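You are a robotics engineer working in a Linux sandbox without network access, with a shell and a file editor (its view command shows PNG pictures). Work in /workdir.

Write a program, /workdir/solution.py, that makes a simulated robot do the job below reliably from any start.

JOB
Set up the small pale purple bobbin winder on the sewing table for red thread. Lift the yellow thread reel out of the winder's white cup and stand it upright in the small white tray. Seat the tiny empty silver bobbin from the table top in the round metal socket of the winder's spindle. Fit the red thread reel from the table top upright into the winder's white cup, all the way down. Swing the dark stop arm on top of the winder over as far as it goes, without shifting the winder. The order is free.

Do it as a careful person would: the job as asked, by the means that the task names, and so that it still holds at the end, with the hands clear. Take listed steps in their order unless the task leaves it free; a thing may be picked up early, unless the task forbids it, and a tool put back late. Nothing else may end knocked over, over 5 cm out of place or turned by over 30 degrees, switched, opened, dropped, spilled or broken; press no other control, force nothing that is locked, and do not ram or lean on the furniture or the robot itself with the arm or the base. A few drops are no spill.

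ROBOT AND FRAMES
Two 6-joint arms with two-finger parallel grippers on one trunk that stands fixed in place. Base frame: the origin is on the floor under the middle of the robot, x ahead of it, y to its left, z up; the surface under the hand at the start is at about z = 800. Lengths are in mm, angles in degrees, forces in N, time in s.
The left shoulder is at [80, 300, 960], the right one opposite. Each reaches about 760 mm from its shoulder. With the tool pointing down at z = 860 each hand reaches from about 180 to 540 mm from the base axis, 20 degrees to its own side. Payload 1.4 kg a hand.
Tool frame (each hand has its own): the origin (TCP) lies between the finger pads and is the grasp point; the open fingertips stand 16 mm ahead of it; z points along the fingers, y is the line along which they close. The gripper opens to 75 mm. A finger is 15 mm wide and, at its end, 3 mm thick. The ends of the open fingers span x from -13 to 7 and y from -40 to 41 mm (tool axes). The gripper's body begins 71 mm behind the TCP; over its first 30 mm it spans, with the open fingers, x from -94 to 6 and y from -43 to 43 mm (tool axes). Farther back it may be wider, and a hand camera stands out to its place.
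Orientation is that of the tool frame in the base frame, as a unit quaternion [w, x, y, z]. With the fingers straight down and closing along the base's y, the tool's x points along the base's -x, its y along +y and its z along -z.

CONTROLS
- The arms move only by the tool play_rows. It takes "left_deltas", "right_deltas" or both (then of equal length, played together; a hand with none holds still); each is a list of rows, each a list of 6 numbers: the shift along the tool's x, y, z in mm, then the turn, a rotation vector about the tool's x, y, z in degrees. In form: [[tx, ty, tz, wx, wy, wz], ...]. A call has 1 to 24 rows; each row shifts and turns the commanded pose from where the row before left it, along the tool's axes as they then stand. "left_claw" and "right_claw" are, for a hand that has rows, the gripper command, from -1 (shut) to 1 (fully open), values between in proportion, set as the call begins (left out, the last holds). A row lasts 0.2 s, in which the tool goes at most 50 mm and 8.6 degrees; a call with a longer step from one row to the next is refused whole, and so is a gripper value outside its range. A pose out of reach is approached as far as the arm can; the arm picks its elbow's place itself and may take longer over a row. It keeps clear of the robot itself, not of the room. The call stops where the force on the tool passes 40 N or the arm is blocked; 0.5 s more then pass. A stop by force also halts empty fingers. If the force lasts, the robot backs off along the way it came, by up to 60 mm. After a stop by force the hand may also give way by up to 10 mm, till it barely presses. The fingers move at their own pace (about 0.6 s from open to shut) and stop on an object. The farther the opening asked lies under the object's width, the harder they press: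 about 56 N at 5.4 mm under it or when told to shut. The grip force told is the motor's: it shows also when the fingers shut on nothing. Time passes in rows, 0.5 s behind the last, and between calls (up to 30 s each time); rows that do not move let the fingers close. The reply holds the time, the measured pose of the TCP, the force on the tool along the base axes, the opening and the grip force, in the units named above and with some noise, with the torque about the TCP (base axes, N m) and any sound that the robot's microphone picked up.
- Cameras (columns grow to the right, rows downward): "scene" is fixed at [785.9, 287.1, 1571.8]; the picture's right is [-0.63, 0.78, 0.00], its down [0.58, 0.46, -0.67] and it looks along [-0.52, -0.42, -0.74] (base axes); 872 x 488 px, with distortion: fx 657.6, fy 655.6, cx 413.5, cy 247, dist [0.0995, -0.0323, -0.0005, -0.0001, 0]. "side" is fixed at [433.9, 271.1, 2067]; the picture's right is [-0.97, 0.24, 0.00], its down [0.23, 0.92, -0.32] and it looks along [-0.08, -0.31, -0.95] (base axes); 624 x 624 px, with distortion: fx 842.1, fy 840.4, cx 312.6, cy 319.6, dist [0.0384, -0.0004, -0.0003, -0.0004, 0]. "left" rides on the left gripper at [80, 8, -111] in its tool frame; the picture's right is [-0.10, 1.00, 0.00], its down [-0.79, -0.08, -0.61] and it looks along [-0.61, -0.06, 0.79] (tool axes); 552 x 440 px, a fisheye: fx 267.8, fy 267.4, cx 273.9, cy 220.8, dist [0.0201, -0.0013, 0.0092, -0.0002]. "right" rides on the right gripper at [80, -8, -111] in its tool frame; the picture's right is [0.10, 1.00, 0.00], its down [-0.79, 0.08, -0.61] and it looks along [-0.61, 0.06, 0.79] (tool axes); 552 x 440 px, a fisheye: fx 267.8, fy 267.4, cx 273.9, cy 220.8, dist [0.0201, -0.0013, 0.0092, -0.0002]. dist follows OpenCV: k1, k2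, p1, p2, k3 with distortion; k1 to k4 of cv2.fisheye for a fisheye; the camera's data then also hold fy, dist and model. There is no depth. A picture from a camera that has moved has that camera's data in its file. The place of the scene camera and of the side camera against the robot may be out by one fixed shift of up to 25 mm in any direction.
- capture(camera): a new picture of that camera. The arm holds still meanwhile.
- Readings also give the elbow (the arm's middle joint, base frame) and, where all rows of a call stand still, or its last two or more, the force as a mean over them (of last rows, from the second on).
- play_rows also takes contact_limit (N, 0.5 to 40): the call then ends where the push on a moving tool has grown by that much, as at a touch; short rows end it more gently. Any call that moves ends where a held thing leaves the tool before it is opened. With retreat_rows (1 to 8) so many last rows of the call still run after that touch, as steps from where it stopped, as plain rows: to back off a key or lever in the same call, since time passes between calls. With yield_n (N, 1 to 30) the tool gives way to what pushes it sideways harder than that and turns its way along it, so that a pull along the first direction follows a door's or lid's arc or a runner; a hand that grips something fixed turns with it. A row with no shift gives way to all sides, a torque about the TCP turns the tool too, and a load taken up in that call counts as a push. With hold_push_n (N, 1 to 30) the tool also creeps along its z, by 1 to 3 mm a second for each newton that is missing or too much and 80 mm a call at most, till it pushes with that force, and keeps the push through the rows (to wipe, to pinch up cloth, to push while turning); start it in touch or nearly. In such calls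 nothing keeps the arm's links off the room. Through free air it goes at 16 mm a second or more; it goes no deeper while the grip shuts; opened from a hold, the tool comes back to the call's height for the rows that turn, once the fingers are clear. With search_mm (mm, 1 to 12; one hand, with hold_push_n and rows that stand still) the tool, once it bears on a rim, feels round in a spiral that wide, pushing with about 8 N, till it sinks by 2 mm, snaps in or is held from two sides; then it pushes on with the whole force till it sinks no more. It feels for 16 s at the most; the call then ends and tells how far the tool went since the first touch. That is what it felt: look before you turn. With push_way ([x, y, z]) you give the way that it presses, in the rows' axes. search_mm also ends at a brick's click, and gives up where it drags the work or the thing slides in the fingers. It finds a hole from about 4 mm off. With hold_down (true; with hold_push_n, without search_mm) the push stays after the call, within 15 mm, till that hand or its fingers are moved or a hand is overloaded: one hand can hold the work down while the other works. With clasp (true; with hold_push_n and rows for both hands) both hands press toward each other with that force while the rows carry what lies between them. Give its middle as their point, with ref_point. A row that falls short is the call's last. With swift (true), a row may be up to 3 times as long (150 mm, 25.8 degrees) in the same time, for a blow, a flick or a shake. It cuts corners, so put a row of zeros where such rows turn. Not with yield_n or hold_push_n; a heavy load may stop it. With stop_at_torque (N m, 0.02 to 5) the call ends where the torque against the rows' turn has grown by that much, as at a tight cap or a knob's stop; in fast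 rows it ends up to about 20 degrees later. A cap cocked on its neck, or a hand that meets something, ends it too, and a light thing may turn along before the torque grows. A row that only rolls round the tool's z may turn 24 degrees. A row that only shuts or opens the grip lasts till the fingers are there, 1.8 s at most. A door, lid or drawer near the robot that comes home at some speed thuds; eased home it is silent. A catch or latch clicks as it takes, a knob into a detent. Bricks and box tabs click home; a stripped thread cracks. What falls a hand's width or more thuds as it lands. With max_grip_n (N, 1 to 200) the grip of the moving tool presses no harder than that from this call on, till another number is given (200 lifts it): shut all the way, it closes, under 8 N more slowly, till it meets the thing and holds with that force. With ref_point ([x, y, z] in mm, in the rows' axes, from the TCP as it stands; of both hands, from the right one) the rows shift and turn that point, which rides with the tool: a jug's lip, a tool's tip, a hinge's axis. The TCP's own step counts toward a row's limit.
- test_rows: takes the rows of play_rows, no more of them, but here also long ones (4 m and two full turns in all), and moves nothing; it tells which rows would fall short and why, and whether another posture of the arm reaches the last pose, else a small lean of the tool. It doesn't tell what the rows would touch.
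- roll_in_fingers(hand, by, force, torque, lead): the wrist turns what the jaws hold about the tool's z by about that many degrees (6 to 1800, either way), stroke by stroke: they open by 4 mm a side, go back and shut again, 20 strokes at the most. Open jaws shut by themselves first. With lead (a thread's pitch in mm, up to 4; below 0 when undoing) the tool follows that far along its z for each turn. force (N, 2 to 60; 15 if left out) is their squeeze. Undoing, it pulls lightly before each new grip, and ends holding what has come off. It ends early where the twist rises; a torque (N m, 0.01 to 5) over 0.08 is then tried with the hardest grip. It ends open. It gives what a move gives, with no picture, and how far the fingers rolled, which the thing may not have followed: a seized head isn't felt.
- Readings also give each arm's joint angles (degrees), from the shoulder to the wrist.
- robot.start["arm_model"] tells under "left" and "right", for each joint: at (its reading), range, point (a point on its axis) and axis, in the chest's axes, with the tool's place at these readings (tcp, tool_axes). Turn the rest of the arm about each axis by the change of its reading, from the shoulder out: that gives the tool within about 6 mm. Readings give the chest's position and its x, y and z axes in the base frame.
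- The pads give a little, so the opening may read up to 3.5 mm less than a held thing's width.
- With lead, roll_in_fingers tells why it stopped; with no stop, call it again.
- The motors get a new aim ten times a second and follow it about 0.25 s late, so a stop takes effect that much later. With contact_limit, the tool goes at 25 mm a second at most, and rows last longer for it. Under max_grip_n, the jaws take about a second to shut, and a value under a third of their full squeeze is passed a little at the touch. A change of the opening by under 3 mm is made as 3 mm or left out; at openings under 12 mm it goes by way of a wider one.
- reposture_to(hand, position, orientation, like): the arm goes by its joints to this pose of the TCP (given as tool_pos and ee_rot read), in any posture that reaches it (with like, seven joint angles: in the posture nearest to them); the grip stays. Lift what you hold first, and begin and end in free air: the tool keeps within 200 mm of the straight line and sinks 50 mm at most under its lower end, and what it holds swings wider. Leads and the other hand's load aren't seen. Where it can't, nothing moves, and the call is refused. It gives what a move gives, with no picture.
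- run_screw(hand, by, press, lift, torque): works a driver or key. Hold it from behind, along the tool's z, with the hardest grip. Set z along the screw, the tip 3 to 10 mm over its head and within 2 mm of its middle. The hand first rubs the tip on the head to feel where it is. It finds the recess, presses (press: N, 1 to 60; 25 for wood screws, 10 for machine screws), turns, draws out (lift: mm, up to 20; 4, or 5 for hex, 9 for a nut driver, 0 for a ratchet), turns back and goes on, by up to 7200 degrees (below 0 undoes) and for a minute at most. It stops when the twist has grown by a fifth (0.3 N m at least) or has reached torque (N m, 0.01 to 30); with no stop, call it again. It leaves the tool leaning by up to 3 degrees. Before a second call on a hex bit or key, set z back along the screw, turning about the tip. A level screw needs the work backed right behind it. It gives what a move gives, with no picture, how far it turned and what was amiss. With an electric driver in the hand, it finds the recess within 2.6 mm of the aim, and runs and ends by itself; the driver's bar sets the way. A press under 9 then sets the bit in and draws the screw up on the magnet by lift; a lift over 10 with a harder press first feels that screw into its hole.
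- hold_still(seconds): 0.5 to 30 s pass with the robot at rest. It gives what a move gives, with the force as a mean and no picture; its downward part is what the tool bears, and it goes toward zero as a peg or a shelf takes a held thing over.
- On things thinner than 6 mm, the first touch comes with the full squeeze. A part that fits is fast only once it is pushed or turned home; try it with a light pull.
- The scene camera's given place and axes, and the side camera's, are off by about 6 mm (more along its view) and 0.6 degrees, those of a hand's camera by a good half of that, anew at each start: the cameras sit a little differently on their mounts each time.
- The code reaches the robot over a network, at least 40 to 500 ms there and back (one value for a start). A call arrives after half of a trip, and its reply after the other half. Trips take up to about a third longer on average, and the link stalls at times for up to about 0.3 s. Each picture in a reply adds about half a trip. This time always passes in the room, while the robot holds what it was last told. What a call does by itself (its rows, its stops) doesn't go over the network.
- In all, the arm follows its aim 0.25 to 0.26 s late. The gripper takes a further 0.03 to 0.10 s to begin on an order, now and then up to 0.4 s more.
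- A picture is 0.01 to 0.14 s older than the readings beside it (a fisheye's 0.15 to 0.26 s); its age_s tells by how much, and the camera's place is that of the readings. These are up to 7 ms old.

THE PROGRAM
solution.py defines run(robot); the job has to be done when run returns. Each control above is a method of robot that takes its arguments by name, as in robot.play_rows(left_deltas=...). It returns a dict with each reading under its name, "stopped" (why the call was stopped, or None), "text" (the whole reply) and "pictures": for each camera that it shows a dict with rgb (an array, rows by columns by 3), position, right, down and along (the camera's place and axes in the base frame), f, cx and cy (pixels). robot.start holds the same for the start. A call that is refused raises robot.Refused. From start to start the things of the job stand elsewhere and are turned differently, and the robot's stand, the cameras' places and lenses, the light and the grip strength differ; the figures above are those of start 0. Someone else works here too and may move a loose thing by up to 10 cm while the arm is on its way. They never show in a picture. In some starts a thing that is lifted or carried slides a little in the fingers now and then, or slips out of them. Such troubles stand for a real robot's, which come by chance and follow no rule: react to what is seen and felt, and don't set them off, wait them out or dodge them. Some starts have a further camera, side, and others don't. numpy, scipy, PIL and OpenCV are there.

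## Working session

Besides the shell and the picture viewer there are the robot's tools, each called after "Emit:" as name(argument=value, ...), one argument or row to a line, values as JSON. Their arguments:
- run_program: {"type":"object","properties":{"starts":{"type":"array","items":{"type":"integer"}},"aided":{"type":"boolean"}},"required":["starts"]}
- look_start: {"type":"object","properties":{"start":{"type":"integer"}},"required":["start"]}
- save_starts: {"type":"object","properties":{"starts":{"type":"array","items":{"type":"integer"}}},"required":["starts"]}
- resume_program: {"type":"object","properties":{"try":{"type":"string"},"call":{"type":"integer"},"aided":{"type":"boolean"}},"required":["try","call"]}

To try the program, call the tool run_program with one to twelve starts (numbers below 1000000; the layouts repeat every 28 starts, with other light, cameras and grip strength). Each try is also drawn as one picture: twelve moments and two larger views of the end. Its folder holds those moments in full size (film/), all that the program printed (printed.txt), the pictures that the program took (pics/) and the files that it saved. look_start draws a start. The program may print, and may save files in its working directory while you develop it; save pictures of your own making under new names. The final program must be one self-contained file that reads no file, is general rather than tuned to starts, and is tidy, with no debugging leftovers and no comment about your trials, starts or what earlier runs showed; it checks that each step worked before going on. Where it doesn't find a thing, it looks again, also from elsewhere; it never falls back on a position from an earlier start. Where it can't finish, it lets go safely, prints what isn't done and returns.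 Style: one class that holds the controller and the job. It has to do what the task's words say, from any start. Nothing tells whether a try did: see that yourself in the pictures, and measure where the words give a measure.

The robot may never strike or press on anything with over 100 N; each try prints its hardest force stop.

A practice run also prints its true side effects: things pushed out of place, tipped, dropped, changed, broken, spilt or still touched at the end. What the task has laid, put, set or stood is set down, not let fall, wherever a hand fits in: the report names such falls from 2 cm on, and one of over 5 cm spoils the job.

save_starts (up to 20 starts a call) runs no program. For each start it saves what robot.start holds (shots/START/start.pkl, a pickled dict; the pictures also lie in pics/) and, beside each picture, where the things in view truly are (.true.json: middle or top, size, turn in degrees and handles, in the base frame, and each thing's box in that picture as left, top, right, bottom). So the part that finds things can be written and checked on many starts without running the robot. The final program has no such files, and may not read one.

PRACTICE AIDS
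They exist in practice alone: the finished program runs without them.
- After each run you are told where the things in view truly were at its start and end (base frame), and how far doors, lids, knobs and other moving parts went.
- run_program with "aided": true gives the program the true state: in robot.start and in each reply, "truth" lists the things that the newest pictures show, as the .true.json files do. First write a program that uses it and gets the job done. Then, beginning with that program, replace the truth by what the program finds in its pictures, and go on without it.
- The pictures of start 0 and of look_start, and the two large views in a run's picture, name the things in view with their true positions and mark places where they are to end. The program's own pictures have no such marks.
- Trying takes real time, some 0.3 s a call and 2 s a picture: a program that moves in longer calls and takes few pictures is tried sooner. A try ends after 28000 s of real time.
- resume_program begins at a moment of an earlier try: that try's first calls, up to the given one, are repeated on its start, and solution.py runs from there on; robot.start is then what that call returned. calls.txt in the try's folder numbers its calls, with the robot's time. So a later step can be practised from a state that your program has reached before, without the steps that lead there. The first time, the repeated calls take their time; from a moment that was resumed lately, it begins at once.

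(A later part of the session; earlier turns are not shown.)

Emit:
run_program(
  starts=[35,36,29,39],
  aided=true,
)

```text
start 35: the program ran to its end; ended at 343 s after 282 calls; force stops 0; side effects: none; picture: runs/023_start35/film.png
truly, at the start (base frame, mm): thread reel middle [540.0, -35.0, 883.0], turned 90.0 degrees; bobbin tray top [370.0, -110.0, 803.0], turned 90.0 degrees; empty bobbin middle [444.0, 135.0, 806.0], turned 92.0 degrees; winder spindle top [540.0, -110.0, 858.0], turned -90.0 degrees; thread reel middle [530.0, -304.0, 828.0], turned -5.0 degrees; winder reel cup top [540.0, -35.0, 855.0], turned -90.0 degrees; bobbin winder stop arm middle [530.0, -153.0, 867.0], turned to 0.0 degrees (shut 0.0, open 25.0); wound bobbin middle [525.0, 350.0, 866.0], turned 90.0 degrees; sewing machine power switch middle [485.0, 190.0, 832.0], turned to -0.0 degrees (shut 0.0, open 24.0); sewing machine stitch dial middle [540.0, 210.0, 940.0], turned to -60.0 degrees (shut -60.0, open 60.0); bobbin winder power switch middle [470.0, -145.0, 829.0], turned to -0.0 degrees (shut 0.0, open 24.0); sewing machine middle [592.0, 378.0, 953.0], turned -90.0 degrees; bobbin tray middle [370.0, -110.0, 807.0], turned 90.0 degrees; sewing machine speed dial middle [540.0, 205.0, 1040.0], turned to -60.0 degrees (shut -60.0, open 60.0); bobbin winder spindle middle [540.0, -110.0, 858.0], turned to -0.0 degrees (shut 0.0, open 360.0); sewing machine start key middle [548.0, 480.0, 975.0], slid to -0.0 (shut 0.0, open 3.0)
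truly, at the end (base frame, mm): thread reel middle [373.0, -109.0, 832.0], turned -155.0 degrees; bobbin tray top [371.0, -110.0, 803.0], turned 90.0 degrees; empty bobbin middle [541.0, -110.0, 864.0], turned 59.0 degrees; winder spindle top [540.0, -110.0, 858.0], turned -92.0 degrees; thread reel middle [539.0, -36.0, 883.0], turned 21.0 degrees; winder reel cup top [540.0, -35.0, 855.0], turned -90.0 degrees; bobbin winder stop arm middle [533.0, -141.0, 867.0], turned to 25.0 degrees (shut 0.0, open 25.0); bobbin winder power switch middle [470.0, -145.0, 829.0], turned to -0.0 degrees (shut 0.0, open 24.0); bobbin tray middle [371.0, -110.0, 807.0], turned 90.0 degrees; sewing machine start key middle [548.0, 480.0, 975.0], slid to -0.0 (shut 0.0, open 3.0); wound bobbin middle [525.0, 350.0, 866.0], turned 90.0 degrees; bobbin winder spindle middle [540.0, -110.0, 858.0], turned to -1.6 degrees (shut 0.0, open 360.0); sewing machine needle bar middle [588.0, 480.0, 917.0], slid to -0.0 (shut 0.0, open 18.0); bobbin winder middle [530.0, -90.0, 834.0], turned -90.0 degrees; sewing machine middle [592.0, 378.0, 953.0], turned -90.0 degrees; sewing machine stitch dial middle [540.0, 210.0, 940.0], turned to -60.0 degrees (shut -60.0, open 60.0)
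truly, parts that move: bobbin winder stop arm turns from 0 (shut) to 25 (open) degrees: 0 at the start, 0 to 25 on the way, 25 at the end; sewing machine power switch turns from 0 (shut) to 24 (open) degrees: -0 at the start, -0 to -0 on the way, -0 at the end; sewing machine stitch dial turns from -60 (shut) to 60 (open) degrees: -60 at the start, -60 to -60 on the way, -60 at the end; bobbin winder power switch turns from 0 (shut) to 24 (open) degrees: -0 at the start, -0 to -0 on the way, -0 at the end; sewing machine speed dial turns from -60 (shut) to 60 (open) degrees: -60 at the start, -60 to -60 on the way, -60 at the end; bobbin winder spindle turns from 0 (shut) to 360 (open) degrees: -0 at the start, -1.6 to -0 on the way, -1.6 at the end; sewing machine start key slides from 0 (shut) to 3 (open) mm: -0 at the start, -0 to -0 on the way, -0 at the end; sewing machine needle bar slides from 0 (shut) to 18 (open) mm: -0 at the start, -0 to -0 on the way, -0 at the end
['stopped', 'text', 't', 'left hand out of reach, approached as far as the arm can', "left joints allow a turn about the tool's z of", 'chest position', 'chest axes', 'truth', 'pictures'] None ['left hand out of reach, approached as far as the arm can: row 7 (row 7: joint 6 at its end (1 is at the shoulder); short by 1.0 mm and 16.0 degrees)']
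[ 1.4 25.8 94.1 59.2 90.5 -3.9]
[38 v10 t52] DROP bobbin 0.15 [449.9  91.1 952.6]
[41 v10 t56] < put bobbin False
[102 v25 t125] DROP yellow 0.15 [502.2 -54.  952.9]
[105 v25 t129] < put yellow False
[191 v47 t242] DROP red 0.26 [ 517.7 -241.4  950.5]
[194 v47 t246] < put red False

start 36: the program ran to its end; ended at 350 s after 286 calls; force stops 0; side effects: thread reel was dropped, not set down; picture: runs/023_start36/film.png
truly, at the start (base frame, mm): thread reel middle [590.0, -85.0, 883.0], turned 90.0 degrees; bobbin tray top [420.0, -160.0, 803.0], turned 90.0 degrees; empty bobbin middle [434.0, 74.0, 806.0], turned -15.0 degrees; winder spindle top [590.0, -160.0, 858.0], turned -90.0 degrees; thread reel middle [609.0, -293.0, 828.0], turned -131.0 degrees; winder reel cup top [590.0, -85.0, 855.0], turned -90.0 degrees; bobbin winder stop arm middle [580.0, -203.0, 867.0], turned to 0.0 degrees (shut 0.0, open 25.0); bobbin tray middle [420.0, -160.0, 807.0], turned 90.0 degrees; bobbin winder power switch middle [520.0, -195.0, 829.0], turned to -0.0 degrees (shut 0.0, open 24.0); wound bobbin middle [575.0, 300.0, 866.0], turned 90.0 degrees; sewing machine power switch middle [535.0, 140.0, 832.0], turned to -0.0 degrees (shut 0.0, open 24.0); bobbin winder spindle middle [590.0, -160.0, 858.0], turned to -0.0 degrees (shut 0.0, open 360.0); sewing machine stitch dial middle [590.0, 160.0, 940.0], turned to -60.0 degrees (shut -60.0, open 60.0); sewing machine middle [642.0, 328.0, 953.0], turned -90.0 degrees; bobbin winder middle [580.0, -140.0, 834.0], turned -90.0 degrees; sewing machine start key middle [598.0, 430.0, 975.0], slid to -0.0 (shut 0.0, open 3.0)
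truly, at the end (base frame, mm): thread reel middle [421.0, -158.0, 832.0], turned -104.0 degrees; bobbin tray top [420.0, -161.0, 803.0], turned 90.0 degrees; empty bobbin middle [591.0, -160.0, 864.0], turned -106.0 degrees; winder spindle top [590.0, -160.0, 858.0], turned -89.0 degrees; thread reel middle [589.0, -87.0, 883.0], turned -97.0 degrees; winder reel cup top [590.0, -85.0, 855.0], turned -90.0 degrees; bobbin winder stop arm middle [583.0, -191.0, 867.0], turned to 25.0 degrees (shut 0.0, open 25.0); bobbin tray middle [420.0, -161.0, 807.0], turned 90.0 degrees; bobbin winder power switch middle [520.0, -195.0, 829.0], turned to -0.0 degrees (shut 0.0, open 24.0); sewing machine start key middle [598.0, 430.0, 975.0], slid to -0.0 (shut 0.0, open 3.0); bobbin winder spindle middle [590.0, -160.0, 858.0], turned to 1.5 degrees (shut 0.0, open 360.0); bobbin winder middle [580.0, -140.0, 834.0], turned -90.0 degrees; wound bobbin middle [575.0, 300.0, 866.0], turned 90.0 degrees; sewing machine needle bar middle [638.0, 430.0, 917.0], slid to -0.0 (shut 0.0, open 18.0); sewing machine presser foot middle [656.0, 470.0, 914.0], slid to 11.9 (shut 0.0, open 12.0); sewing machine middle [642.0, 328.0, 953.0], turned -90.0 degrees
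truly, parts that move: bobbin winder stop arm turns from 0 (shut) to 25 (open) degrees: 0 at the start, 0 to 25 on the way, 25 at the end; bobbin winder power switch turns from 0 (shut) to 24 (open) degrees: -0 at the start, -0 to -0 on the way, -0 at the end; sewing machine power switch turns from 0 (shut) to 24 (open) degrees: -0 at the start, -0 to -0 on the way, -0 at the end; bobbin winder spindle turns from 0 (shut) to 360 (open) degrees: -0 at the start, -0 to 2.6 on the way, 1.5 at the end; sewing machine stitch dial turns from -60 (shut) to 60 (open) degrees: -60 at the start, -60 to -60 on the way, -60 at the end; sewing machine start key slides from 0 (shut) to 3 (open) mm: -0 at the start, -0 to -0 on the way, -0 at the end; sewing machine needle bar slides from 0 (shut) to 18 (open) mm: -0 at the start, -0 to -0 on the way, -0 at the end; sewing machine presser foot slides from 0 (shut) to 12 (open) mm: 11.9 at the start, 11.9 to 11.9 on the way, 11.9 at the end
['stopped', 'text', 't', 'left hand out of reach, approached as far as the arm can', "left joints allow a turn about the tool's z of", 'chest position', 'chest axes', 'truth', 'pictures'] None ['left hand out of reach, approached as far as the arm can: row 7 (row 7: joint 6 at its end (1 is at the shoulder); short by 1.0 mm and 16.0 degrees)']
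[ 1.1 26.1 93.5 59.9 89.9 -4. ]
[37 v10 t55] DROP bobbin 0.86 [ 561.2 -128.2  950.7]
[40 v10 t61] < put bobbin False
[104 v26 t128] DROP yellow 0.86 [ 439.6 -151.7  951.9]
[107 v26 t133] < put yellow False
[194 v48 t245] DROP red 0.01 [ 599.7 -294.6  945.5]
[197 v48 t250] < put red False

start 29: the program ran to its end; ended at 655 s after 485 calls; force stops 0; side effects: none; picture: runs/023_start29/film.png
truly, at the start (base frame, mm): thread reel middle [590.0, -35.0, 883.0], turned 90.0 degrees; bobbin tray top [420.0, -110.0, 803.0], turned 90.0 degrees; empty bobbin middle [562.0, 32.0, 806.0], turned -93.0 degrees; winder spindle top [590.0, -110.0, 858.0], turned -90.0 degrees; thread reel middle [580.0, -342.0, 828.0], turned 19.0 degrees; winder reel cup top [590.0, -35.0, 855.0], turned -90.0 degrees; bobbin winder stop arm middle [580.0, -153.0, 867.0], turned to 0.0 degrees (shut 0.0, open 25.0); sewing machine power switch middle [535.0, 190.0, 832.0], turned to -0.0 degrees (shut 0.0, open 24.0); wound bobbin middle [575.0, 350.0, 866.0], turned 90.0 degrees; bobbin winder power switch middle [520.0, -145.0, 829.0], turned to -0.0 degrees (shut 0.0, open 24.0); bobbin tray middle [420.0, -110.0, 807.0], turned 90.0 degrees; sewing machine stitch dial middle [590.0, 210.0, 940.0], turned to -60.0 degrees (shut -60.0, open 60.0); sewing machine middle [642.0, 378.0, 953.0], turned -90.0 degrees; sewing machine speed dial middle [590.0, 205.0, 1040.0], turned to -60.0 degrees (shut -60.0, open 60.0); bobbin winder spindle middle [590.0, -110.0, 858.0], turned to -0.0 degrees (shut 0.0, open 360.0); sewing machine start key middle [598.0, 480.0, 975.0], slid to -0.0 (shut 0.0, open 3.0)
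truly, at the end (base frame, mm): thread reel middle [424.0, -108.0, 832.0], turned 91.0 degrees; bobbin tray top [420.0, -110.0, 803.0], turned 90.0 degrees; empty bobbin middle [591.0, -110.0, 864.0], turned -80.0 degrees; winder spindle top [590.0, -110.0, 858.0], turned -98.0 degrees; thread reel middle [588.0, -221.0, 828.0], turned 12.0 degrees; winder reel cup top [590.0, -35.0, 855.0], turned -90.0 degrees; bobbin winder stop arm middle [583.0, -141.0, 867.0], turned to 25.0 degrees (shut 0.0, open 25.0); bobbin tray middle [420.0, -110.0, 807.0], turned 90.0 degrees; bobbin winder power switch middle [520.0, -145.0, 829.0], turned to -0.0 degrees (shut 0.0, open 24.0); sewing machine start key middle [598.0, 480.0, 975.0], slid to -0.0 (shut 0.0, open 3.0); wound bobbin middle [575.0, 350.0, 866.0], turned 90.0 degrees; bobbin winder spindle middle [590.0, -110.0, 858.0], turned to -8.0 degrees (shut 0.0, open 360.0); bobbin winder middle [580.0, -90.0, 834.0], turned -90.0 degrees; sewing machine needle bar middle [638.0, 480.0, 917.0], slid to -0.0 (shut 0.0, open 18.0); sewing machine power switch middle [535.0, 190.0, 832.0], turned to -0.0 degrees (shut 0.0, open 24.0); sewing machine stitch dial middle [590.0, 210.0, 940.0], turned to -60.0 degrees (shut -60.0, open 60.0)
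truly, parts that move: bobbin winder stop arm turns from 0 (shut) to 25 (open) degrees: 0 at the start, 0 to 25 on the way, 25 at the end; sewing machine power switch turns from 0 (shut) to 24 (open) degrees: -0 at the start, -0 to -0 on the way, -0 at the end; bobbin winder power switch turns from 0 (shut) to 24 (open) degrees: -0 at the start, -0 to -0 on the way, -0 at the end; sewing machine stitch dial turns from -60 (shut) to 60 (open) degrees: -60 at the start, -60 to -60 on the way, -60 at the end; sewing machine speed dial turns from -60 (shut) to 60 (open) degrees: -60 at the start, -60 to -60 on the way, -60 at the end; bobbin winder spindle turns from 0 (shut) to 360 (open) degrees: -0 at the start, -8 to -0 on the way, -8 at the end; sewing machine start key slides from 0 (shut) to 3 (open) mm: -0 at the start, -0 to -0 on the way, -0 at the end; sewing machine needle bar slides from 0 (shut) to 18 (open) mm: -0 at the start, -0 to -0 on the way, -0 at the end
['stopped', 'text', 't', 'left hand out of reach, approached as far as the arm can', "left joints allow a turn about the tool's z of", 'chest position', 'chest axes', 'truth', 'pictures'] None ['left hand out of reach, approached as far as the arm can: row 7 (row 7: joint 6 at its end (1 is at the shoulder); short by 2.0 mm and 16.0 degrees)']
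[ 0.7 26.2 93.7 59.8 89.9 -4. ]
[44 v10 t53] DROP bobbin 0.23 [543.8  -9.8 950.9]
[47 v10 t58] < put bobbin False
[125 v26 t135] DROP yellow 0.23 [545.2 -51.1 956.4]
[128 v26 t140] < put yellow False
[201 v41 t213] DROP red 0.61 [ 585.  -152.8  950.6]
[204 v41 t218] < put red False
[257 v59 t299] < inspect red False
[293 v71 t361] < inspect red False
[329 v83 t422] < inspect red False
[403 v106 t518] < inspect red False
[439 v118 t579] < inspect red False
[475 v130 t641] < inspect red False
Not done: the red reel is not down in the cup

start 39: the program ran to its end; ended at 544 s after 480 calls; force stops 0; side effects: none; picture: runs/023_start39/film.png
truly, at the start (base frame, mm): thread reel middle [590.0, -35.0, 883.0], turned 90.0 degrees; bobbin tray top [420.0, -110.0, 803.0], turned 90.0 degrees; empty bobbin middle [472.0, 76.0, 806.0], turned 179.0 degrees; winder spindle top [590.0, -110.0, 858.0], turned -90.0 degrees; thread reel middle [342.0, -272.0, 828.0], turned -12.0 degrees; winder reel cup top [590.0, -35.0, 855.0], turned -90.0 degrees; bobbin winder stop arm middle [580.0, -153.0, 867.0], turned to 0.0 degrees (shut 0.0, open 25.0); sewing machine power switch middle [535.0, 190.0, 832.0], turned to -0.0 degrees (shut 0.0, open 24.0); wound bobbin middle [575.0, 350.0, 866.0], turned 90.0 degrees; bobbin winder power switch middle [520.0, -145.0, 829.0], turned to -0.0 degrees (shut 0.0, open 24.0); bobbin tray middle [420.0, -110.0, 807.0], turned 90.0 degrees; sewing machine stitch dial middle [590.0, 210.0, 940.0], turned to -60.0 degrees (shut -60.0, open 60.0); sewing machine middle [642.0, 378.0, 953.0], turned -90.0 degrees; sewing machine speed dial middle [590.0, 205.0, 1040.0], turned to -60.0 degrees (shut -60.0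, open 60.0); bobbin winder spindle middle [590.0, -110.0, 858.0], turned to -0.0 degrees (shut 0.0, open 360.0); bobbin winder middle [580.0, -90.0, 834.0], turned -90.0 degrees
truly, at the end (base frame, mm): thread reel middle [428.0, -104.0, 832.0], turned -103.0 degrees; bobbin tray top [428.0, -104.0, 803.0], turned 90.0 degrees; empty bobbin middle [591.0, -110.0, 864.0], turned 165.0 degrees; winder spindle top [590.0, -110.0, 858.0], turned -80.0 degrees; thread reel middle [588.0, -35.0, 883.0], turned 10.0 degrees; winder reel cup top [590.0, -35.0, 855.0], turned -90.0 degrees; bobbin winder stop arm middle [583.0, -141.0, 867.0], turned to 25.0 degrees (shut 0.0, open 25.0); bobbin tray middle [428.0, -104.0, 807.0], turned 90.0 degrees; bobbin winder power switch middle [520.0, -145.0, 829.0], turned to -0.0 degrees (shut 0.0, open 24.0); sewing machine start key middle [598.0, 480.0, 975.0], slid to -0.0 (shut 0.0, open 3.0); wound bobbin middle [575.0, 350.0, 866.0], turned 90.0 degrees; bobbin winder spindle middle [590.0, -110.0, 858.0], turned to 10.3 degrees (shut 0.0, open 360.0); bobbin winder middle [580.0, -90.0, 834.0], turned -90.0 degrees; sewing machine needle bar middle [638.0, 480.0, 917.0], slid to -0.0 (shut 0.0, open 18.0); sewing machine power switch middle [535.0, 190.0, 832.0], turned to -0.0 degrees (shut 0.0, open 24.0); sewing machine middle [642.0, 378.0, 953.0], turned -90.0 degrees
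truly, parts that move: bobbin winder stop arm turns from 0 (shut) to 25 (open) degrees: 0 at the start, 0 to 25 on the way, 25 at the end; sewing machine power switch turns from 0 (shut) to 24 (open) degrees: -0 at the start, -0 to -0 on the way, -0 at the end; bobbin winder power switch turns from 0 (shut) to 24 (open) degrees: -0 at the start, -0 to -0 on the way, -0 at the end; sewing machine stitch dial turns from -60 (shut) to 60 (open) degrees: -60 at the start, -60 to -60 on the way, -60 at the end; sewing machine speed dial turns from -60 (shut) to 60 (open) degrees: -60 at the start, -60 to -60 on the way, -60 at the end; bobbin winder spindle turns from 0 (shut) to 360 (open) degrees: -0 at the start, -0 to 15.8 on the way, 10.3 at the end; sewing machine start key slides from 0 (shut) to 3 (open) mm: -0 at the start, -0 to -0 on the way, -0 at the end; sewing machine needle bar slides from 0 (shut) to 18 (open) mm: -0 at the start, -0 to -0 on the way, -0 at the end
['stopped', 'text', 't', 'left hand out of reach, approached as far as the arm can', "left joints allow a turn about the tool's z of", 'chest position', 'chest axes', 'truth', 'pictures'] None ['left hand out of reach, approached as far as the arm can: row 7 (row 7: joint 6 at its end (1 is at the shoulder); short by 1.0 mm and 16.0 degrees)']
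[ 1.2 26.4 93.6 59.8 90.3 -3.9]
[25 v6 t38] < pick bobbin False
[55 v14 t75] DROP bobbin 0.83 [544.2 -93.2 951.3]
[58 v14 t80] < put bobbin False
[194 v46 t210] < put bobbin False
[273 v64 t298] DROP yellow 0.83 [432.1 -97.6 950.6]
[276 v64 t302] < put yellow False
[294 v69 t321] < pick yellow False
[389 v91 t442] DROP red -0.13 [ 318.4 -271.3  919.6]
[392 v91 t447] < put red False
```

```bash
cd /workdir/dev; cp p1_helpers.py p1_v023.py; cp p2_job.py p2_v023.py; cat p1_helpers.py
```

```text
"""Sets up the bobbin winder for red thread.

The motors' readings are only roughly true, so every thing is measured with a hand camera, by
fitting its outline to the edges in the picture, and the hand is steered by what is seen.
Lengths are in mm, angles in degrees; a pose is a 4 x 4 matrix in the base frame.
"""
import itertools
from collections import namedtuple
from types import SimpleNamespace

import cv2
import numpy as np
from scipy.optimize import least_squares
from scipy.spatial.transform import Rotation

# The winder's frame lies on the table under its middle, with its display facing -x.
BODY_MIDDLE, BODY_HALF, BODY_ROUND = np.array([0, 0, 29.0]), np.array([55.3, 90, 25.5]), 13.0
BODY_TOP = BODY_MIDDLE[2] + BODY_HALF[2]
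SOCKET, SOCKET_RIM, SOCKET_RADIUS = np.array([10, -20, 58.0]), 63.7, 11.8
CUP, CUP_RIM, CUP_RADIUS = np.array([10, 55, 55.0]), 69.0, 17.9
PIVOT, LEVER_TRAVEL = np.array([28, -63, 66.5]), 25.0
LEVER_MIDDLE, LEVER_HALF, LEVER_ROUND = np.array([-28, 0, 0.0]), np.array([29.8, 4.85, 10.5]), 3.0
# The frames of the loose things lie in the middle of their undersides, z up.
REEL_RADIUS, REEL_HEIGHT, THREAD_RADIUS, THREAD_SPAN = 13.2, 56.0, 14.3, (3.7, 52.2)
BOBBIN_RADIUS, BOBBIN_HEIGHT, FLANGE, HUB_RADIUS = 10.2, 11.5, 0.7, 4.2
TRAY_HALF, TRAY_HEIGHT, TRAY_FLOOR = np.array([35.0, 65.0]), 14.0, 4.0

# The point between the fingers' lowest corners, in the tool frame.
TIP = np.array([4.0, 0, 16.0])
# Sections of a finger: distance behind its end, thickness, width.
FINGER = np.array([[0, 2.8, 13.5], [27.2, 7.75, 30.6], [60, 21.6, 51.3], [84, 31.7, 66.4]])
# The joints that move; how far their zeros may be out; how far friction lets them trail their aim.
JOINTS = [0, 1, 3, 4, 5, 6]
ZERO_SPREAD = np.array([0.7, 0.7, 0.7, 2, 2, 4])
FRICTION = np.array([0.08, 0.8, 0.35, 0.35, 0.2, 0.2])
ELBOW_LEAST = 28.0
TABLE = 800.0

# Pictures are balanced so that the table has this colour. A tint weighs the colour channels so
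# that the inner side of an edge comes out higher than the outer; ANY takes every edge.
WOOD = np.array([130.0, 97.0, 60.0])
PALE, DEEP, DARK, ANY = (0, 0, 1), (0, 0, -1), (-0.33, -0.34, -0.33), (0, 0, 0)
AHEAD, LEFT, UP = np.eye(3)


# ---------------------------------------------------------------- poses

def unit(v):
    return v / (np.linalg.norm(v, axis=-1, keepdims=True) + 1e-12)


def turn(degrees):
    """The rotation matrix of a rotation vector."""
    return cv2.Rodrigues(np.radians(np.asarray(degrees, float)))[0]


def turn_of(matrix):
    return np.degrees(Rotation.from_matrix(matrix).as_rotvec())


def pose(point=(0, 0, 0), axes=np.eye(3)):
    result = np.eye(4)
    result[:3, :3], result[:3, 3] = axes, point
    return result


def standing(point, yaw=0.0):
    return pose(point, turn(UP * yaw))


def apply(frame, points):
    return np.asarray(points, float) @ frame[:3, :3].T + frame[:3, 3]


def inverse(frame):
    return pose(-frame[:3, :3].T @ frame[:3, 3], frame[:3, :3].T)


def nudged(frame, step):
    """The pose shifted by step[:3] and turned about its origin by step[3:], in base axes."""
    return pose(frame[:3, 3] + step[:3], turn(step[3:]) @ frame[:3, :3])


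def shifted(frame, shift):
    return pose(frame[:3, 3] + shift, frame[:3, :3])


def step_between(start, end):
    return np.r_[end[:3, 3] - start[:3, 3], turn_of(end[:3, :3] @ start[:3, :3].T)]


def lean_of(frame):
    return np.degrees(np.arccos(np.clip(frame[2, 2], -1, 1)))


def bearing(v):
    return np.degrees(np.arctan2(v[1], v[0]))


def level(heading):
    return np.array([np.cos(np.radians(heading)), np.sin(np.radians(heading)), 0])


def hand_pose(tip, heading, tilt):
    """The tool with its tip at a point, jaws level, fingers tilted from plumb toward a heading."""
    axes = turn(UP * heading) @ turn([0, 180 - tilt, 0])
    return pose(np.asarray(tip) - axes @ TIP, axes)


# ---------------------------------------------------------------- cameras

def eye_of(picture):
    axes = np.c_[picture["right"], picture["down"], picture["along"]]
    return pose(picture["position"], Rotation.from_matrix(axes).as_matrix())


def view_of(picture, eye, gain):
    """A picture made ready for measuring. Its corners, outside the lens's circle, count as hidden."""
    rgb = (picture["rgb"] * gain).astype(np.float32)
    rows, columns = np.indices(rgb.shape[:2])
    corners = np.hypot(columns - picture["cx"], rows - picture["cy"]) > 1.14 * picture["f"]
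    return {"eye": eye, "lens": np.r_[picture["dist"][::-1], 1], "focal": np.array([picture["f"], picture["fy"]]),
            "centre": np.array([picture["cx"], picture["cy"]]), "rgb": rgb, "light": (rgb / 255) ** 1.8,
            "hidden": corners.astype(np.uint8)}


def project(view, points):
    """Pixels of points of the base frame in a fisheye view."""
    local = apply(inverse(view["eye"]), points)
    off_axis = np.hypot(local[..., 0], local[..., 1]) + 1e-9
    angle = np.minimum(np.arctan2(off_axis, local[..., 2]), 1.7)
    scale = angle * np.polyval(view["lens"], angle ** 2) / off_axis
    return local[..., :2] * scale[..., None] * view["focal"] + view["centre"]


def sample(image, pixels, outside=0, method=cv2.INTER_CUBIC):
    """The image's values at a two-dimensional array of pixels."""
    return cv2.remap(image, pixels.astype(np.float32), None, method, borderValue=outside)


def covered(view, solids, margin=3):
    """The view with the pictures of convex solids, given as point clouds, marked as hidden."""
    mask = np.zeros_like(view["hidden"])
    for points in solids:
        pixels = np.clip(project(view, points), -2000, 2000)
        cv2.fillConvexPoly(mask, cv2.convexHull(np.round(pixels).astype(np.int32)), 1)
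    mask = cv2.dilate(mask, cv2.getStructuringElement(cv2.MORPH_ELLIPSE, (2 * margin + 1,) * 2))
    return {**view, "hidden": view["hidden"] | mask}


def is_open(view, pixels):
    return sample(view["hidden"], pixels, 1, cv2.INTER_NEAREST) == 0


# ---------------------------------------------------------------- solids

def box_points(low, high, count=5):
    axes = [np.linspace(a, b, count) for a, b in zip(low, high)]
    return np.array(list(itertools.product(*axes)))


def ring(radius, height, angles):
    return np.c_[radius * np.cos(angles), radius * np.sin(angles), np.full(len(angles), height)]


def drum_points(radius, low, high):
    angles = np.radians(np.arange(0, 360, 20))
    return np.vstack([ring(radius, z, angles) for z in (low, (low + high) / 2, high)])


def gripper_solids(width):
    """The gripper as convex point clouds in the tool frame."""
    solids = [box_points((-94, -46, -101), (6, 46, -68)), box_points((-90, -40, -200), (-5, 40, -101))]
    for side, (a, b) in itertools.product((-1, 1), zip(FINGER, FINGER[1:])):
        solids.append(np.array([
            [TIP[0] - far * broad, side * (width / 2 + outer * thick), TIP[2] - back]
            for back, thick, broad in np.linspace(a, b, 6) for far in (0, 0.5, 1) for outer in (0, 1)]))
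    return solids


# ---------------------------------------------------------------- outlines
# An outline is a function of the eye's place in the thing's frame. It gives one row for each edge
# point in sight: the point, the edge's direction, the outward direction and the tint.

def edges(points, along, outward, tint):
    return np.hstack([np.broadcast_to(part, np.shape(points)) for part in (points, along, outward, tint)])


def line_edges(a, b, outward, tint, count):
    a, b = np.array(a, float), np.array(b, float)
    return edges(np.linspace(a, b, count + 2)[1:-1], unit(b - a), outward, tint)


def circle_edges(radius, height, angles, tint, middle=(0, 0), outward=None):
    radial = ring(1, 0, angles)
    return edges(radial * radius + [*middle, height], np.cross(UP, radial),
                 radial if outward is None else outward, tint)


def rounded_box_edges(eye, middle, half, radius, tint, spacing):
    eye, core = eye - middle, half - radius
    points, normals = [], []
    for k, side_i, side_j, way in itertools.product(range(3), (-1, 1), (-1, 1), (-1, 1)):
        i, j = (k + 1) % 3, (k + 2) % 3
        to_eye = np.array([eye[i] - side_i * core[i], eye[j] - side_j * core[j]])
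        angle = np.arctan2(to_eye[1], to_eye[0]) + way * np.arccos(min(1, radius / np.hypot(*to_eye)))
        if np.cos(angle) * side_i >= 0 and np.sin(angle) * side_j >= 0:
            count = max(2, int(2 * core[k] / spacing))
            row, normal = np.zeros((2, count, 3))
            row[:, k] = np.linspace(-core[k], core[k], count)
            row[:, [i, j]] = side_i * core[i], side_j * core[j]
            normal[:, [i, j]] = np.cos(angle), np.sin(angle)
            points.append(row)
            normals.append(normal)
    normals = np.vstack(normals)
    points = np.vstack(points) + radius * normals
    return edges(points + middle, unit(np.cross(normals, points - eye)), normals, tint)


def winder_outline(eye):
    """The body, the mouths of socket and cup, the display and the frame of the switch."""
    facing = np.radians(bearing(eye - CUP))
    parts = [rounded_box_edges(eye, BODY_MIDDLE, BODY_HALF, BODY_ROUND, PALE, 4.0),
             circle_edges(SOCKET_RADIUS, SOCKET_RIM, np.radians(np.arange(0, 360, 20)), DARK, SOCKET[:2]),
             circle_edges(CUP_RADIUS, CUP_RIM, facing + np.linspace(-1.2, 1.2, 12), DEEP, CUP[:2])]
    if eye[0] < -BODY_HALF[0] - 20:
        x, (left, right), (low, high) = -55.6, (-12.5, 42.5), (19.0, 38.8)
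        parts += [line_edges((x, left, low), (x, right, low), -UP, DARK, 14),
                  line_edges((x, left, high), (x, right, high), UP, DARK, 14),
                  line_edges((x, left, low), (x, left, high), (0, -1, 0), DARK, 8),
                  line_edges((x, right, low), (x, right, high), (0, 1, 0), DARK, 8),
                  line_edges((-55.1, -64.1, 42), (-55.1, -45, 42), UP, DARK, 6),
                  line_edges((-55.1, -64.1, 20), (-55.1, -64.1, 42), (0, -1, 0), DARK, 6)]
    return np.vstack(parts)


def lever_outline(eye):
    """The stop arm's ends and its side toward the socket, which the pushing fingers leave in sight."""
    rows = rounded_box_edges(eye, LEVER_MIDDLE, LEVER_HALF, LEVER_ROUND, DARK, 1.2)
    return rows[rows[:, 7] > -0.5]


def lever_at(winder, angle):
    return winder @ standing(PIVOT, -angle)


def tray_outline(eye):
    parts = []
    for axis, side in itertools.product((0, 1), (-1, 1)):
        outward, along = np.eye(3)[axis] * side, np.eye(3)[1 - axis] * (TRAY_HALF[1 - axis] - 10)
        middle = outward * TRAY_HALF[axis] + UP * (1.5 if eye @ outward > TRAY_HALF[axis] else TRAY_HEIGHT - 0.5)
        parts.append(line_edges(middle - along, middle + along, outward, PALE, int(TRAY_HALF[1 - axis] / 3)))
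    return np.vstack(parts)


def reel_outline(eye):
    """The thread's sides and ends, and the rims of the white caps."""
    facing = np.radians(bearing(eye))
    graze = np.arccos(min(1, THREAD_RADIUS / np.hypot(*eye[:2])))
    near, far = facing + np.linspace(-0.8, 0.8, 11) * graze, facing + np.pi + np.linspace(-1.6, 1.6, 17)
    parts = [line_edges(*(outward * THREAD_RADIUS + UP * z for z in THREAD_SPAN), outward, ANY, 12)
             for outward in ring(1, 0, facing + np.array([-graze, graze]))]
    for end, thread_end, outward in zip((0, REEL_HEIGHT), THREAD_SPAN, (-UP, UP)):
        parts.append(circle_edges(REEL_RADIUS, thread_end, near, DEEP, outward=outward))
        if (eye[2] - end) * outward[2] > 8:
            parts.append(circle_edges(REEL_RADIUS, end, far, PALE))
        else:
            parts.append(circle_edges(REEL_RADIUS, end, near, PALE, outward=outward))
    return np.vstack(parts)


def bobbin_outline(eye):
    """The flanges' faces that look toward the eye, less what the near flange and the hub hide."""
    angles = np.radians(bearing(eye) + np.arange(0, 360, 10))
    near, far = (BOBBIN_HEIGHT, FLANGE) if eye[2] > BOBBIN_HEIGHT / 2 else (0, BOBBIN_HEIGHT - FLANGE)
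    rim = circle_edges(BOBBIN_RADIUS, far, angles, ANY)
    sight = eye - rim[:, :3]
    passing = rim[:, :2] + sight[:, :2] * np.clip((near - far) / (sight[:, 2:] + 1e-9), 0, 1)
    way = unit(sight[:, :2])
    ahead = -(rim[:, :2] * way).sum(1, keepdims=True)
    behind_hub = (ahead[:, 0] > 0) & (np.linalg.norm(rim[:, :2] + way * ahead, axis=1) < HUB_RADIUS + 0.5)
    in_sight = (np.linalg.norm(passing, axis=1) > BOBBIN_RADIUS + 2) & ~behind_hub
    return np.vstack([circle_edges(BOBBIN_RADIUS, near, angles, ANY), rim[in_sight]])


def sunk(outline, depth):
    """The outline of a thing that stands so deep in a hole."""
    return lambda eye: (rows := outline(eye))[rows[:, 2] >= depth]


def finger_outline(width):
    parts = []
    for side in (-1, 1):
        across = np.array([0, side, 0.0])
        inner = [TIP + across * width / 2 - UP * back for back in FINGER[:, 0]]
        outer = [point + across * thick for point, thick in zip(inner, FINGER[:, 1])]
        far = [point - [broad, 0, 0] for point, broad in zip(inner, FINGER[:, 2])]
        parts += [line_edges(inner[0] + across, outer[0] - across, UP, DARK, 4),
                  line_edges(outer[0], outer[1], across, DARK, 10),
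                  line_edges(outer[1], (outer[1] + 3 * outer[2]) / 4, across, DARK, 10),
                  line_edges(far[0], (far[1] + 2 * far[2]) / 3, -across, DARK, 16)]
    return np.vstack(parts)


# ---------------------------------------------------------------- fitting outlines to pictures

# A pose, the share of the unhidden edge points that lie on an edge there, their number, and how far off it is.
Fit = namedtuple("Fit", "frame share count distance")
NO_FIT = Fit(None, 0.0, 0, np.inf)


def best_of(fits):
    return max(fits, key=lambda fit: fit.share * fit.count / fit.distance, default=NO_FIT)


def lay_out(view, outline, frame):
    """The outline's unhidden rows at a pose, with their pixels and outward normals in the picture."""
    rows = outline(apply(inverse(frame), view["eye"][:3, 3]))
    pixels, along, outward = project(view, apply(frame, rows[:, :3] + 0.02 * np.stack(
        [0 * rows[:, :3], rows[:, 3:6], rows[:, 6:9]])))
    normals = unit(along - pixels)[:, ::-1] * [1, -1]
    normals *= np.sign(((outward - pixels) * normals).sum(1, keepdims=True))
    keep = is_open(view, pixels[None])[0]
    return rows[keep], pixels[keep], normals[keep]


def contrast(inner, outer, tints):
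    """The step across an edge, and its size against the light there."""
    change = inner - outer
    step = np.where(tints.any(-1), (change * tints).sum(-1), np.linalg.norm(change, axis=-1) / 1.7)
    return step, step / (0.04 + (inner + outer).mean(-1))


def trace(view, outline, frame, reach):
    """Seeks each edge point across its edge: the points, the pixels found, the normals, the hits."""
    rows, pixels, normals = lay_out(view, outline, frame)
    if not len(rows):
        return rows[:, :3], pixels, normals, np.zeros(0, bool)
    offsets = np.arange(-reach - 1.5, reach + 1.6, 0.5)
    profile = sample(view["light"], pixels[:, None] + offsets[:, None] * normals[:, None])
    step, strength = contrast(profile[:, :-4], profile[:, 4:], rows[:, None, 9:])
    peaks = (step[:, 1:-1] >= step[:, :-2]) & (step[:, 1:-1] >= step[:, 2:]) & (strength[:, 1:-1] > 0.08)
    merit = peaks * np.minimum(strength[:, 1:-1], 0.5) * (1 - 0.5 * np.abs(offsets[3:-3]) / reach)
    best, index = merit.argmax(1) + 1, np.arange(len(rows))
    a, b, c = (step[index, best + k] for k in (-1, 0, 1))
    offset = offsets[best + 2] + 0.25 * np.clip((c - a) / np.maximum(2 * b - a - c, 1e-9), -1, 1)
    return rows[:, :3], pixels + normals * offset[:, None], normals, merit.max(1) > 0


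def fit_outline(view, outline, start, spread, reaches=(5, 3, 2, 1.5), expected=None):
    """The fit that lays the outline on the picture's edges, within a spread of the expected pose."""
    frame, expected = start, start if expected is None else expected
    prior = 0.5 / np.asarray(spread, float)
    for reach in reaches:
        points, found, normals, hit = trace(view, outline, frame, reach)
        if hit.sum() < 8:
            return NO_FIT
        for _ in range(3):
            tried = [frame] + [nudged(frame, 0.01 * axis) for axis in np.eye(6)]
            miss = ((project(view, np.stack([apply(f, points) for f in tried])) - found) * normals).sum(-1)
            slope = (miss[1:] - miss[0]) / 0.01
            weight = hit / (1 + (miss[0] / (0.25 * reach)) ** 2)
            frame = nudged(frame, -np.linalg.solve(
                (slope * weight) @ slope.T + np.diag(prior ** 2),
                (slope * weight) @ miss[0] + prior ** 2 * step_between(expected, frame)))
    on_edge = hit & (np.abs(miss[0]) < 0.8)
    return Fit(frame, on_edge.mean(), int(on_edge.sum()), np.linalg.norm((frame - view["eye"])[:3, 3]))


def scan_outline(view, outline, frame, shifts):
    """The pose, among shifted ones, at which the outline meets the most contrast."""
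    rows, _, normals = lay_out({**view, "hidden": 0 * view["hidden"]}, outline, frame)
    if not len(rows):
        return frame
    pixels = project(view, apply(frame, rows[:, :3]) + shifts[:, None])
    inner, outer = (sample(view["light"], pixels + way * normals, method=cv2.INTER_LINEAR) for way in (-1, 1))
    merit = np.clip(contrast(inner, outer, rows[:, 9:])[1], 0, 0.3)
    return shifted(frame, shifts[np.where(is_open(view, pixels), merit, 0.06).mean(1).argmax()])


def crossing(sightings, height):
    """The point that best agrees with sightings (eye, point), each sure of its way but less of its range."""
    weight = np.diag([0, 0, 1 / 3.0 ** 2])
    total = weight @ (UP * height)
    for eye, point in sightings:
        distance, along = np.linalg.norm(point - eye), np.outer(*[unit(point - eye)] * 2)
        trust = (np.eye(3) - along) / (0.002 * distance) ** 2 + along / (7e-5 * distance ** 2) ** 2
        weight, total = weight + trust, total + trust @ point
    return np.linalg.solve(weight, total)


def grid(*spans):
    """Shifts that fill a box; each span is (direction, how far either way, spacing)."""
    runs = [np.arange(-far, far + 1e-6, spacing)[:, None] * way for way, far, spacing in spans]
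    return np.array([sum(parts) for parts in itertools.product(*runs)])


# ---------------------------------------------------------------- finding things

# For each thing: its outline, the half size of its box, and the height at which its colour is
# sought, with the least and the greatest area that the patch may have there.
KINDS = {
    "winder": (winder_outline, (56, 90, 27.5), 40, (4000, 60000)),
    "tray": (tray_outline, (35, 65, 7), 8, (3500, 16000)),
    "bobbin": (bobbin_outline, (10.3, 10.3, 5.8), 8, (90, 1300)),
    "red": (reel_outline, (14.3, 14.3, 28), 22, (100, 7000)),
    "yellow": (reel_outline, (14.3, 14.3, 28), 22, (100, 7000)),
}
REELS = ("red", "yellow")
# The stretch of table that is searched, in cells of 2 mm.
CELLS = np.stack(np.meshgrid(np.arange(200, 760, 2.0), np.arange(-580, 380, 2.0), [0], indexing="ij"), -1)[:, :, 0]


def colour_mask(view, name, on_wood=True):
    """The pixels that may belong to a thing. The bobbin is a mirror: on wood it is anything else, elsewhere dark."""
    red, green, blue = cv2.split(np.log(cv2.GaussianBlur(view["rgb"], (0, 0), 0.8) + 3))
    purple = red + blue - 2 * green
    if name == "winder":
        return (blue > red - 0.35) & (purple > 0.03) & (green > np.log(50))
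    if name == "tray":
        return (blue > red - 0.35) & (purple < 0.06) & (green > np.log(85))
    if name == "red":
        return (red > green + 0.35) & (purple > 0.2) & (red > np.log(30))
    if name == "yellow":
        return (green > blue + 0.85) & (red < green + 0.5) & (green > np.log(25))
    usual = np.log(cv2.medianBlur(np.clip(view["rgb"], 0, 255).astype(np.uint8), 61) + 3.0)
    if not on_wood:
        return green < usual[..., 1] - 0.3
    return (blue - red > np.minimum(usual[..., 2] - usual[..., 0] + 0.2, -0.4)) | (green < usual[..., 1] - 0.8)


def patches(view, name, floor):
    """The places on a level where a patch of the thing's colour and size shows."""
    _, _, height, (least, most) = KINDS[name]
    pixels, colour = project(view, CELLS + UP * (floor + height)), colour_mask(view, name, floor == TABLE)
    mask = sample(colour.astype(np.uint8), pixels, 0, cv2.INTER_NEAREST) & is_open(view, pixels)
    _, _, boxes, middles = cv2.connectedComponentsWithStats(cv2.morphologyEx(mask, cv2.MORPH_CLOSE, np.ones((3, 3))))
    return [CELLS[int(row), int(column)] + UP * floor for box, (column, row) in zip(boxes[1:], middles[1:])
            if least < 4 * box[4] < most and max(box[2:4]) ** 2 < 8 * box[4]]


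def socket_shades(view, winder):
    """The brightness just inside the socket's near rim, and where a seated bobbin's top would lie.

    Both are given against that of the winder's top. A bobbin casts the first into deep shade.
    """
    near = np.radians(bearing(apply(inverse(winder), view["eye"][:3, 3]) - SOCKET)) + np.linspace(-0.9, 0.9, 12)
    rings = ring(9, SOCKET_RIM, near), ring(5, SOCKET[2] + BOBBIN_HEIGHT, np.arange(12) / 2), ring(26, BODY_TOP, near)
    pixels = project(view, apply(winder, np.stack(rings) + SOCKET * [1, 1, 0]))
    gap, face, top = np.median(sample(view["rgb"], pixels).mean(-1), axis=1)
    return gap / top, face / top


def shows_colour(view, name, frame):
    """Whether the thread of a reel at this pose has that reel's colour."""
    facing = level(bearing(apply(inverse(frame), view["eye"][:3, 3])))
    pixels = project(view, apply(frame, np.linspace(UP * 18, UP * 42, 10) + THREAD_RADIUS * facing))[None]
    return sample(colour_mask(view, name).astype(np.uint8), pixels, 0, cv2.INTER_NEAREST).mean() > 0.4


def shows_hole(view, frame):
    """Whether the dark hole that marks a reel's top is where this pose has it. None if that end is out of sight."""
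    rings = np.stack([ring(radius, REEL_HEIGHT, np.arange(12) / 2) for radius in (0.5, 2, 3.5, 9)])
    pixels = project(view, apply(frame, rings))
    if unit(apply(inverse(frame), view["eye"][:3, 3]) - UP * REEL_HEIGHT)[2] < 0.3 or not is_open(view, pixels).all():
        return None
    shades = sample(view["rgb"], pixels).mean(-1)
    return bool(shades[:-1].min() < 0.6 * np.median(shades[-1]))


def spot_winder(view):
    """The winder's fit, sought in the whole picture without trusting the camera's place."""
    shifts = grid((AHEAD, 32, 4), (LEFT, 32, 4), (UP, 16, 8))
    for point, yaw in itertools.product(patches(view, "winder", TABLE), sorted(range(-180, 180, 10), key=abs)):
        start = scan_outline(view, winder_outline, standing(point, yaw), shifts)
        fit = fit_outline(view, winder_outline, start, (20, 20, 20, 5, 5, 10), (10, 8, 5, 3, 2, 1.5))
        if fit.share > 0.75 and fit.count > 120:
            return fit
    return NO_FIT


def table_map(views):
    """The y of the table's right edge, and for each cell how far off the nearest large fixture is
    and how far the bare top reaches round it."""
    wood, other = np.zeros((2, *CELLS.shape[:2]), np.uint8)
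    for view in views:
        pixels = project(view, CELLS + UP * TABLE)
        red, _, blue = cv2.split(sample(view["rgb"], pixels, 0, cv2.INTER_LINEAR))
        seen = is_open(view, pixels).astype(np.uint8)
        wood |= cv2.morphologyEx(seen & (blue < 0.62 * red), cv2.MORPH_OPEN, np.ones((5, 5)))
        other |= seen
    top = cv2.fillConvexPoly(np.zeros_like(wood), cv2.convexHull(cv2.findNonZero(wood)), 1)
    fixtures = cv2.morphologyEx(top & other & (1 - wood), cv2.MORPH_OPEN, np.ones((25, 25)))
    return (CELLS[0, np.argmax(wood.sum(0) > 40), 1],
            *(2 * cv2.distanceTransform(free, cv2.DIST_L2, 5) for free in (1 - fixtures, wood)))


def cell_values(cells, points):
    rows, columns = np.clip((points - CELLS[0, 0])[..., :2] / 2, 0, np.array(cells.shape) - 1).astype(int).T
    return cells[rows, columns]


def height_of(name):
    return 2 * KINDS[name][1][2]


def middle_of(name, frame):
    return apply(frame, UP * height_of(name) / 2)


def lying(name, point, yaw):
    """The pose of a round thing that lies on its side over a point. Its own x points down."""
    axes = turn(UP * yaw) @ turn(LEFT * 90)
    return pose(point + UP * KINDS[name][1][0] - axes[:, 2] * height_of(name) / 2, axes)


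def flipped(name, frame):
    """The pose of a round thing with its ends changed over."""
    return frame @ pose(UP * height_of(name), turn(AHEAD * 180))


def is_fallen(frame):
    return lean_of(frame) > 45


def solid_of(name, frame):
    """The thing at a pose as a convex point cloud."""
    half = np.array(KINDS[name][1], float)
    if half[0] == half[1]:
        return apply(frame, drum_points(half[0], 0, 2 * half[2]))
    return apply(frame, box_points(half * [-1, -1, 0], half * [1, 1, 2]))


def boxes_of(name):
    """The room that a thing takes, as boxes (middle, half size) in its own frame."""
    half = np.array(KINDS[name][1], float)
    if name == "winder":
        return [(UP * half[2], half), (CUP, (19, 19, CUP_RIM - CUP[2])), (PIVOT + LEVER_MIDDLE, LEVER_HALF)]
    if name == "tray":
        return [(np.zeros(3), (*TRAY_HALF, TRAY_FLOOR))] + [
            (UP * half[2] + way * (half - 1.5), np.where(way, 1.5, half)) for way in (AHEAD, -AHEAD, LEFT, -LEFT)]
    return [(UP * half[2], half)]


def gap_to(points, name, frame):
    local = apply(inverse(frame), points)
    return min(np.linalg.norm(np.maximum(np.abs(local - middle) - half, 0), axis=1).min()
               for middle, half in boxes_of(name))


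# ---------------------------------------------------------------- kinematics

def arm_of(start, hand):
    model, chest = start["arm_model"][hand], np.array(start["chest position"])
    limits = np.array(model["range"])[JOINTS].T + [[4], [-4]]
    limits[0, 2] = ELBOW_LEAST
    return {"points": np.array(model["point"])[JOINTS] + chest, "axes": unit(np.array(model["axis"])[JOINTS]),
            "rest": np.array(model["at"])[JOINTS], "limits": limits,
            "tool": pose(model["tcp"] + chest, Rotation.from_matrix(np.transpose(model["tool_axes"])).as_matrix())}


def forward(arm, angles):
    """The tool's pose at these joint angles, and its change for one degree of each joint."""
    frame, points, axes = np.eye(4), [], []
    for point, axis, angle in zip(arm["points"], arm["axes"], angles - arm["rest"]):
        points.append(apply(frame, point))
        axes.append(frame[:3, :3] @ axis)
        swing = turn(axis * angle)
        frame = frame @ pose(point - swing @ point, swing)
    tool = frame @ arm["tool"]
    return tool, np.vstack([np.radians(np.cross(axes, tool[:3, 3] - points)).T, np.transpose(axes)])


def rows_between(arm, start, end):
    """The fewest rows that lead the joints evenly from one set of angles to another."""
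    for count in itertools.count(1):
        frames = [forward(arm, angles)[0] for angles in np.linspace(start, end, count + 1)]
        rows = np.array([step_between(a, b).reshape(2, 3) @ a[:3, :3] for a, b in zip(frames, frames[1:])])
        if (np.linalg.norm(rows, axis=2) < (48, 8.4)).all():
            return rows.reshape(-1, 6).tolist()


def joint_step(arm, angles, target, damping=0.003):
    """The change of the joints that brings the tool toward a pose, and how far off it is."""
    weight = np.repeat([1, 3], 3)
    tool, slope = forward(arm, angles)
    miss, slope = step_between(tool, target) * weight, slope * weight[:, None]
    return np.linalg.solve(slope.T @ slope + damping * np.eye(6), slope.T @ miss), np.linalg.norm(miss)


def solve_joints(arm, target, angles):
    """The joint angles for a tool pose, or None where it is out of reach."""
    for _ in range(25):
        change, miss = joint_step(arm, angles, target)
        if miss < 0.01:
            return angles
        angles = np.clip(angles + change * min(1, 20 / np.abs(change).max()), *arm["limits"])
    return None


def calibrated(arm, mount, sightings, winder):
    """The arm with its joints' zeros set so that all sightings put the winder in one level place."""
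    def misses(values):
        trial, frame = {**arm, "rest": arm["rest"] - values[:6]}, nudged(winder, values[6:].dot(np.eye(6)[[0, 1, 5]]))
        steps = [step_between(frame, forward(trial, angles)[0] @ mount @ seen) for angles, seen in sightings]
        return np.r_[values[:6] / ZERO_SPREAD, (steps / np.repeat([1, 0.3], 3)).ravel()]

    values = least_squares(misses, np.zeros(9), loss="soft_l1", f_scale=2).x
    return {**arm, "rest": arm["rest"] - values[:6]}, nudged(winder, values[6:].dot(np.eye(6)[[0, 1, 5]]))
```

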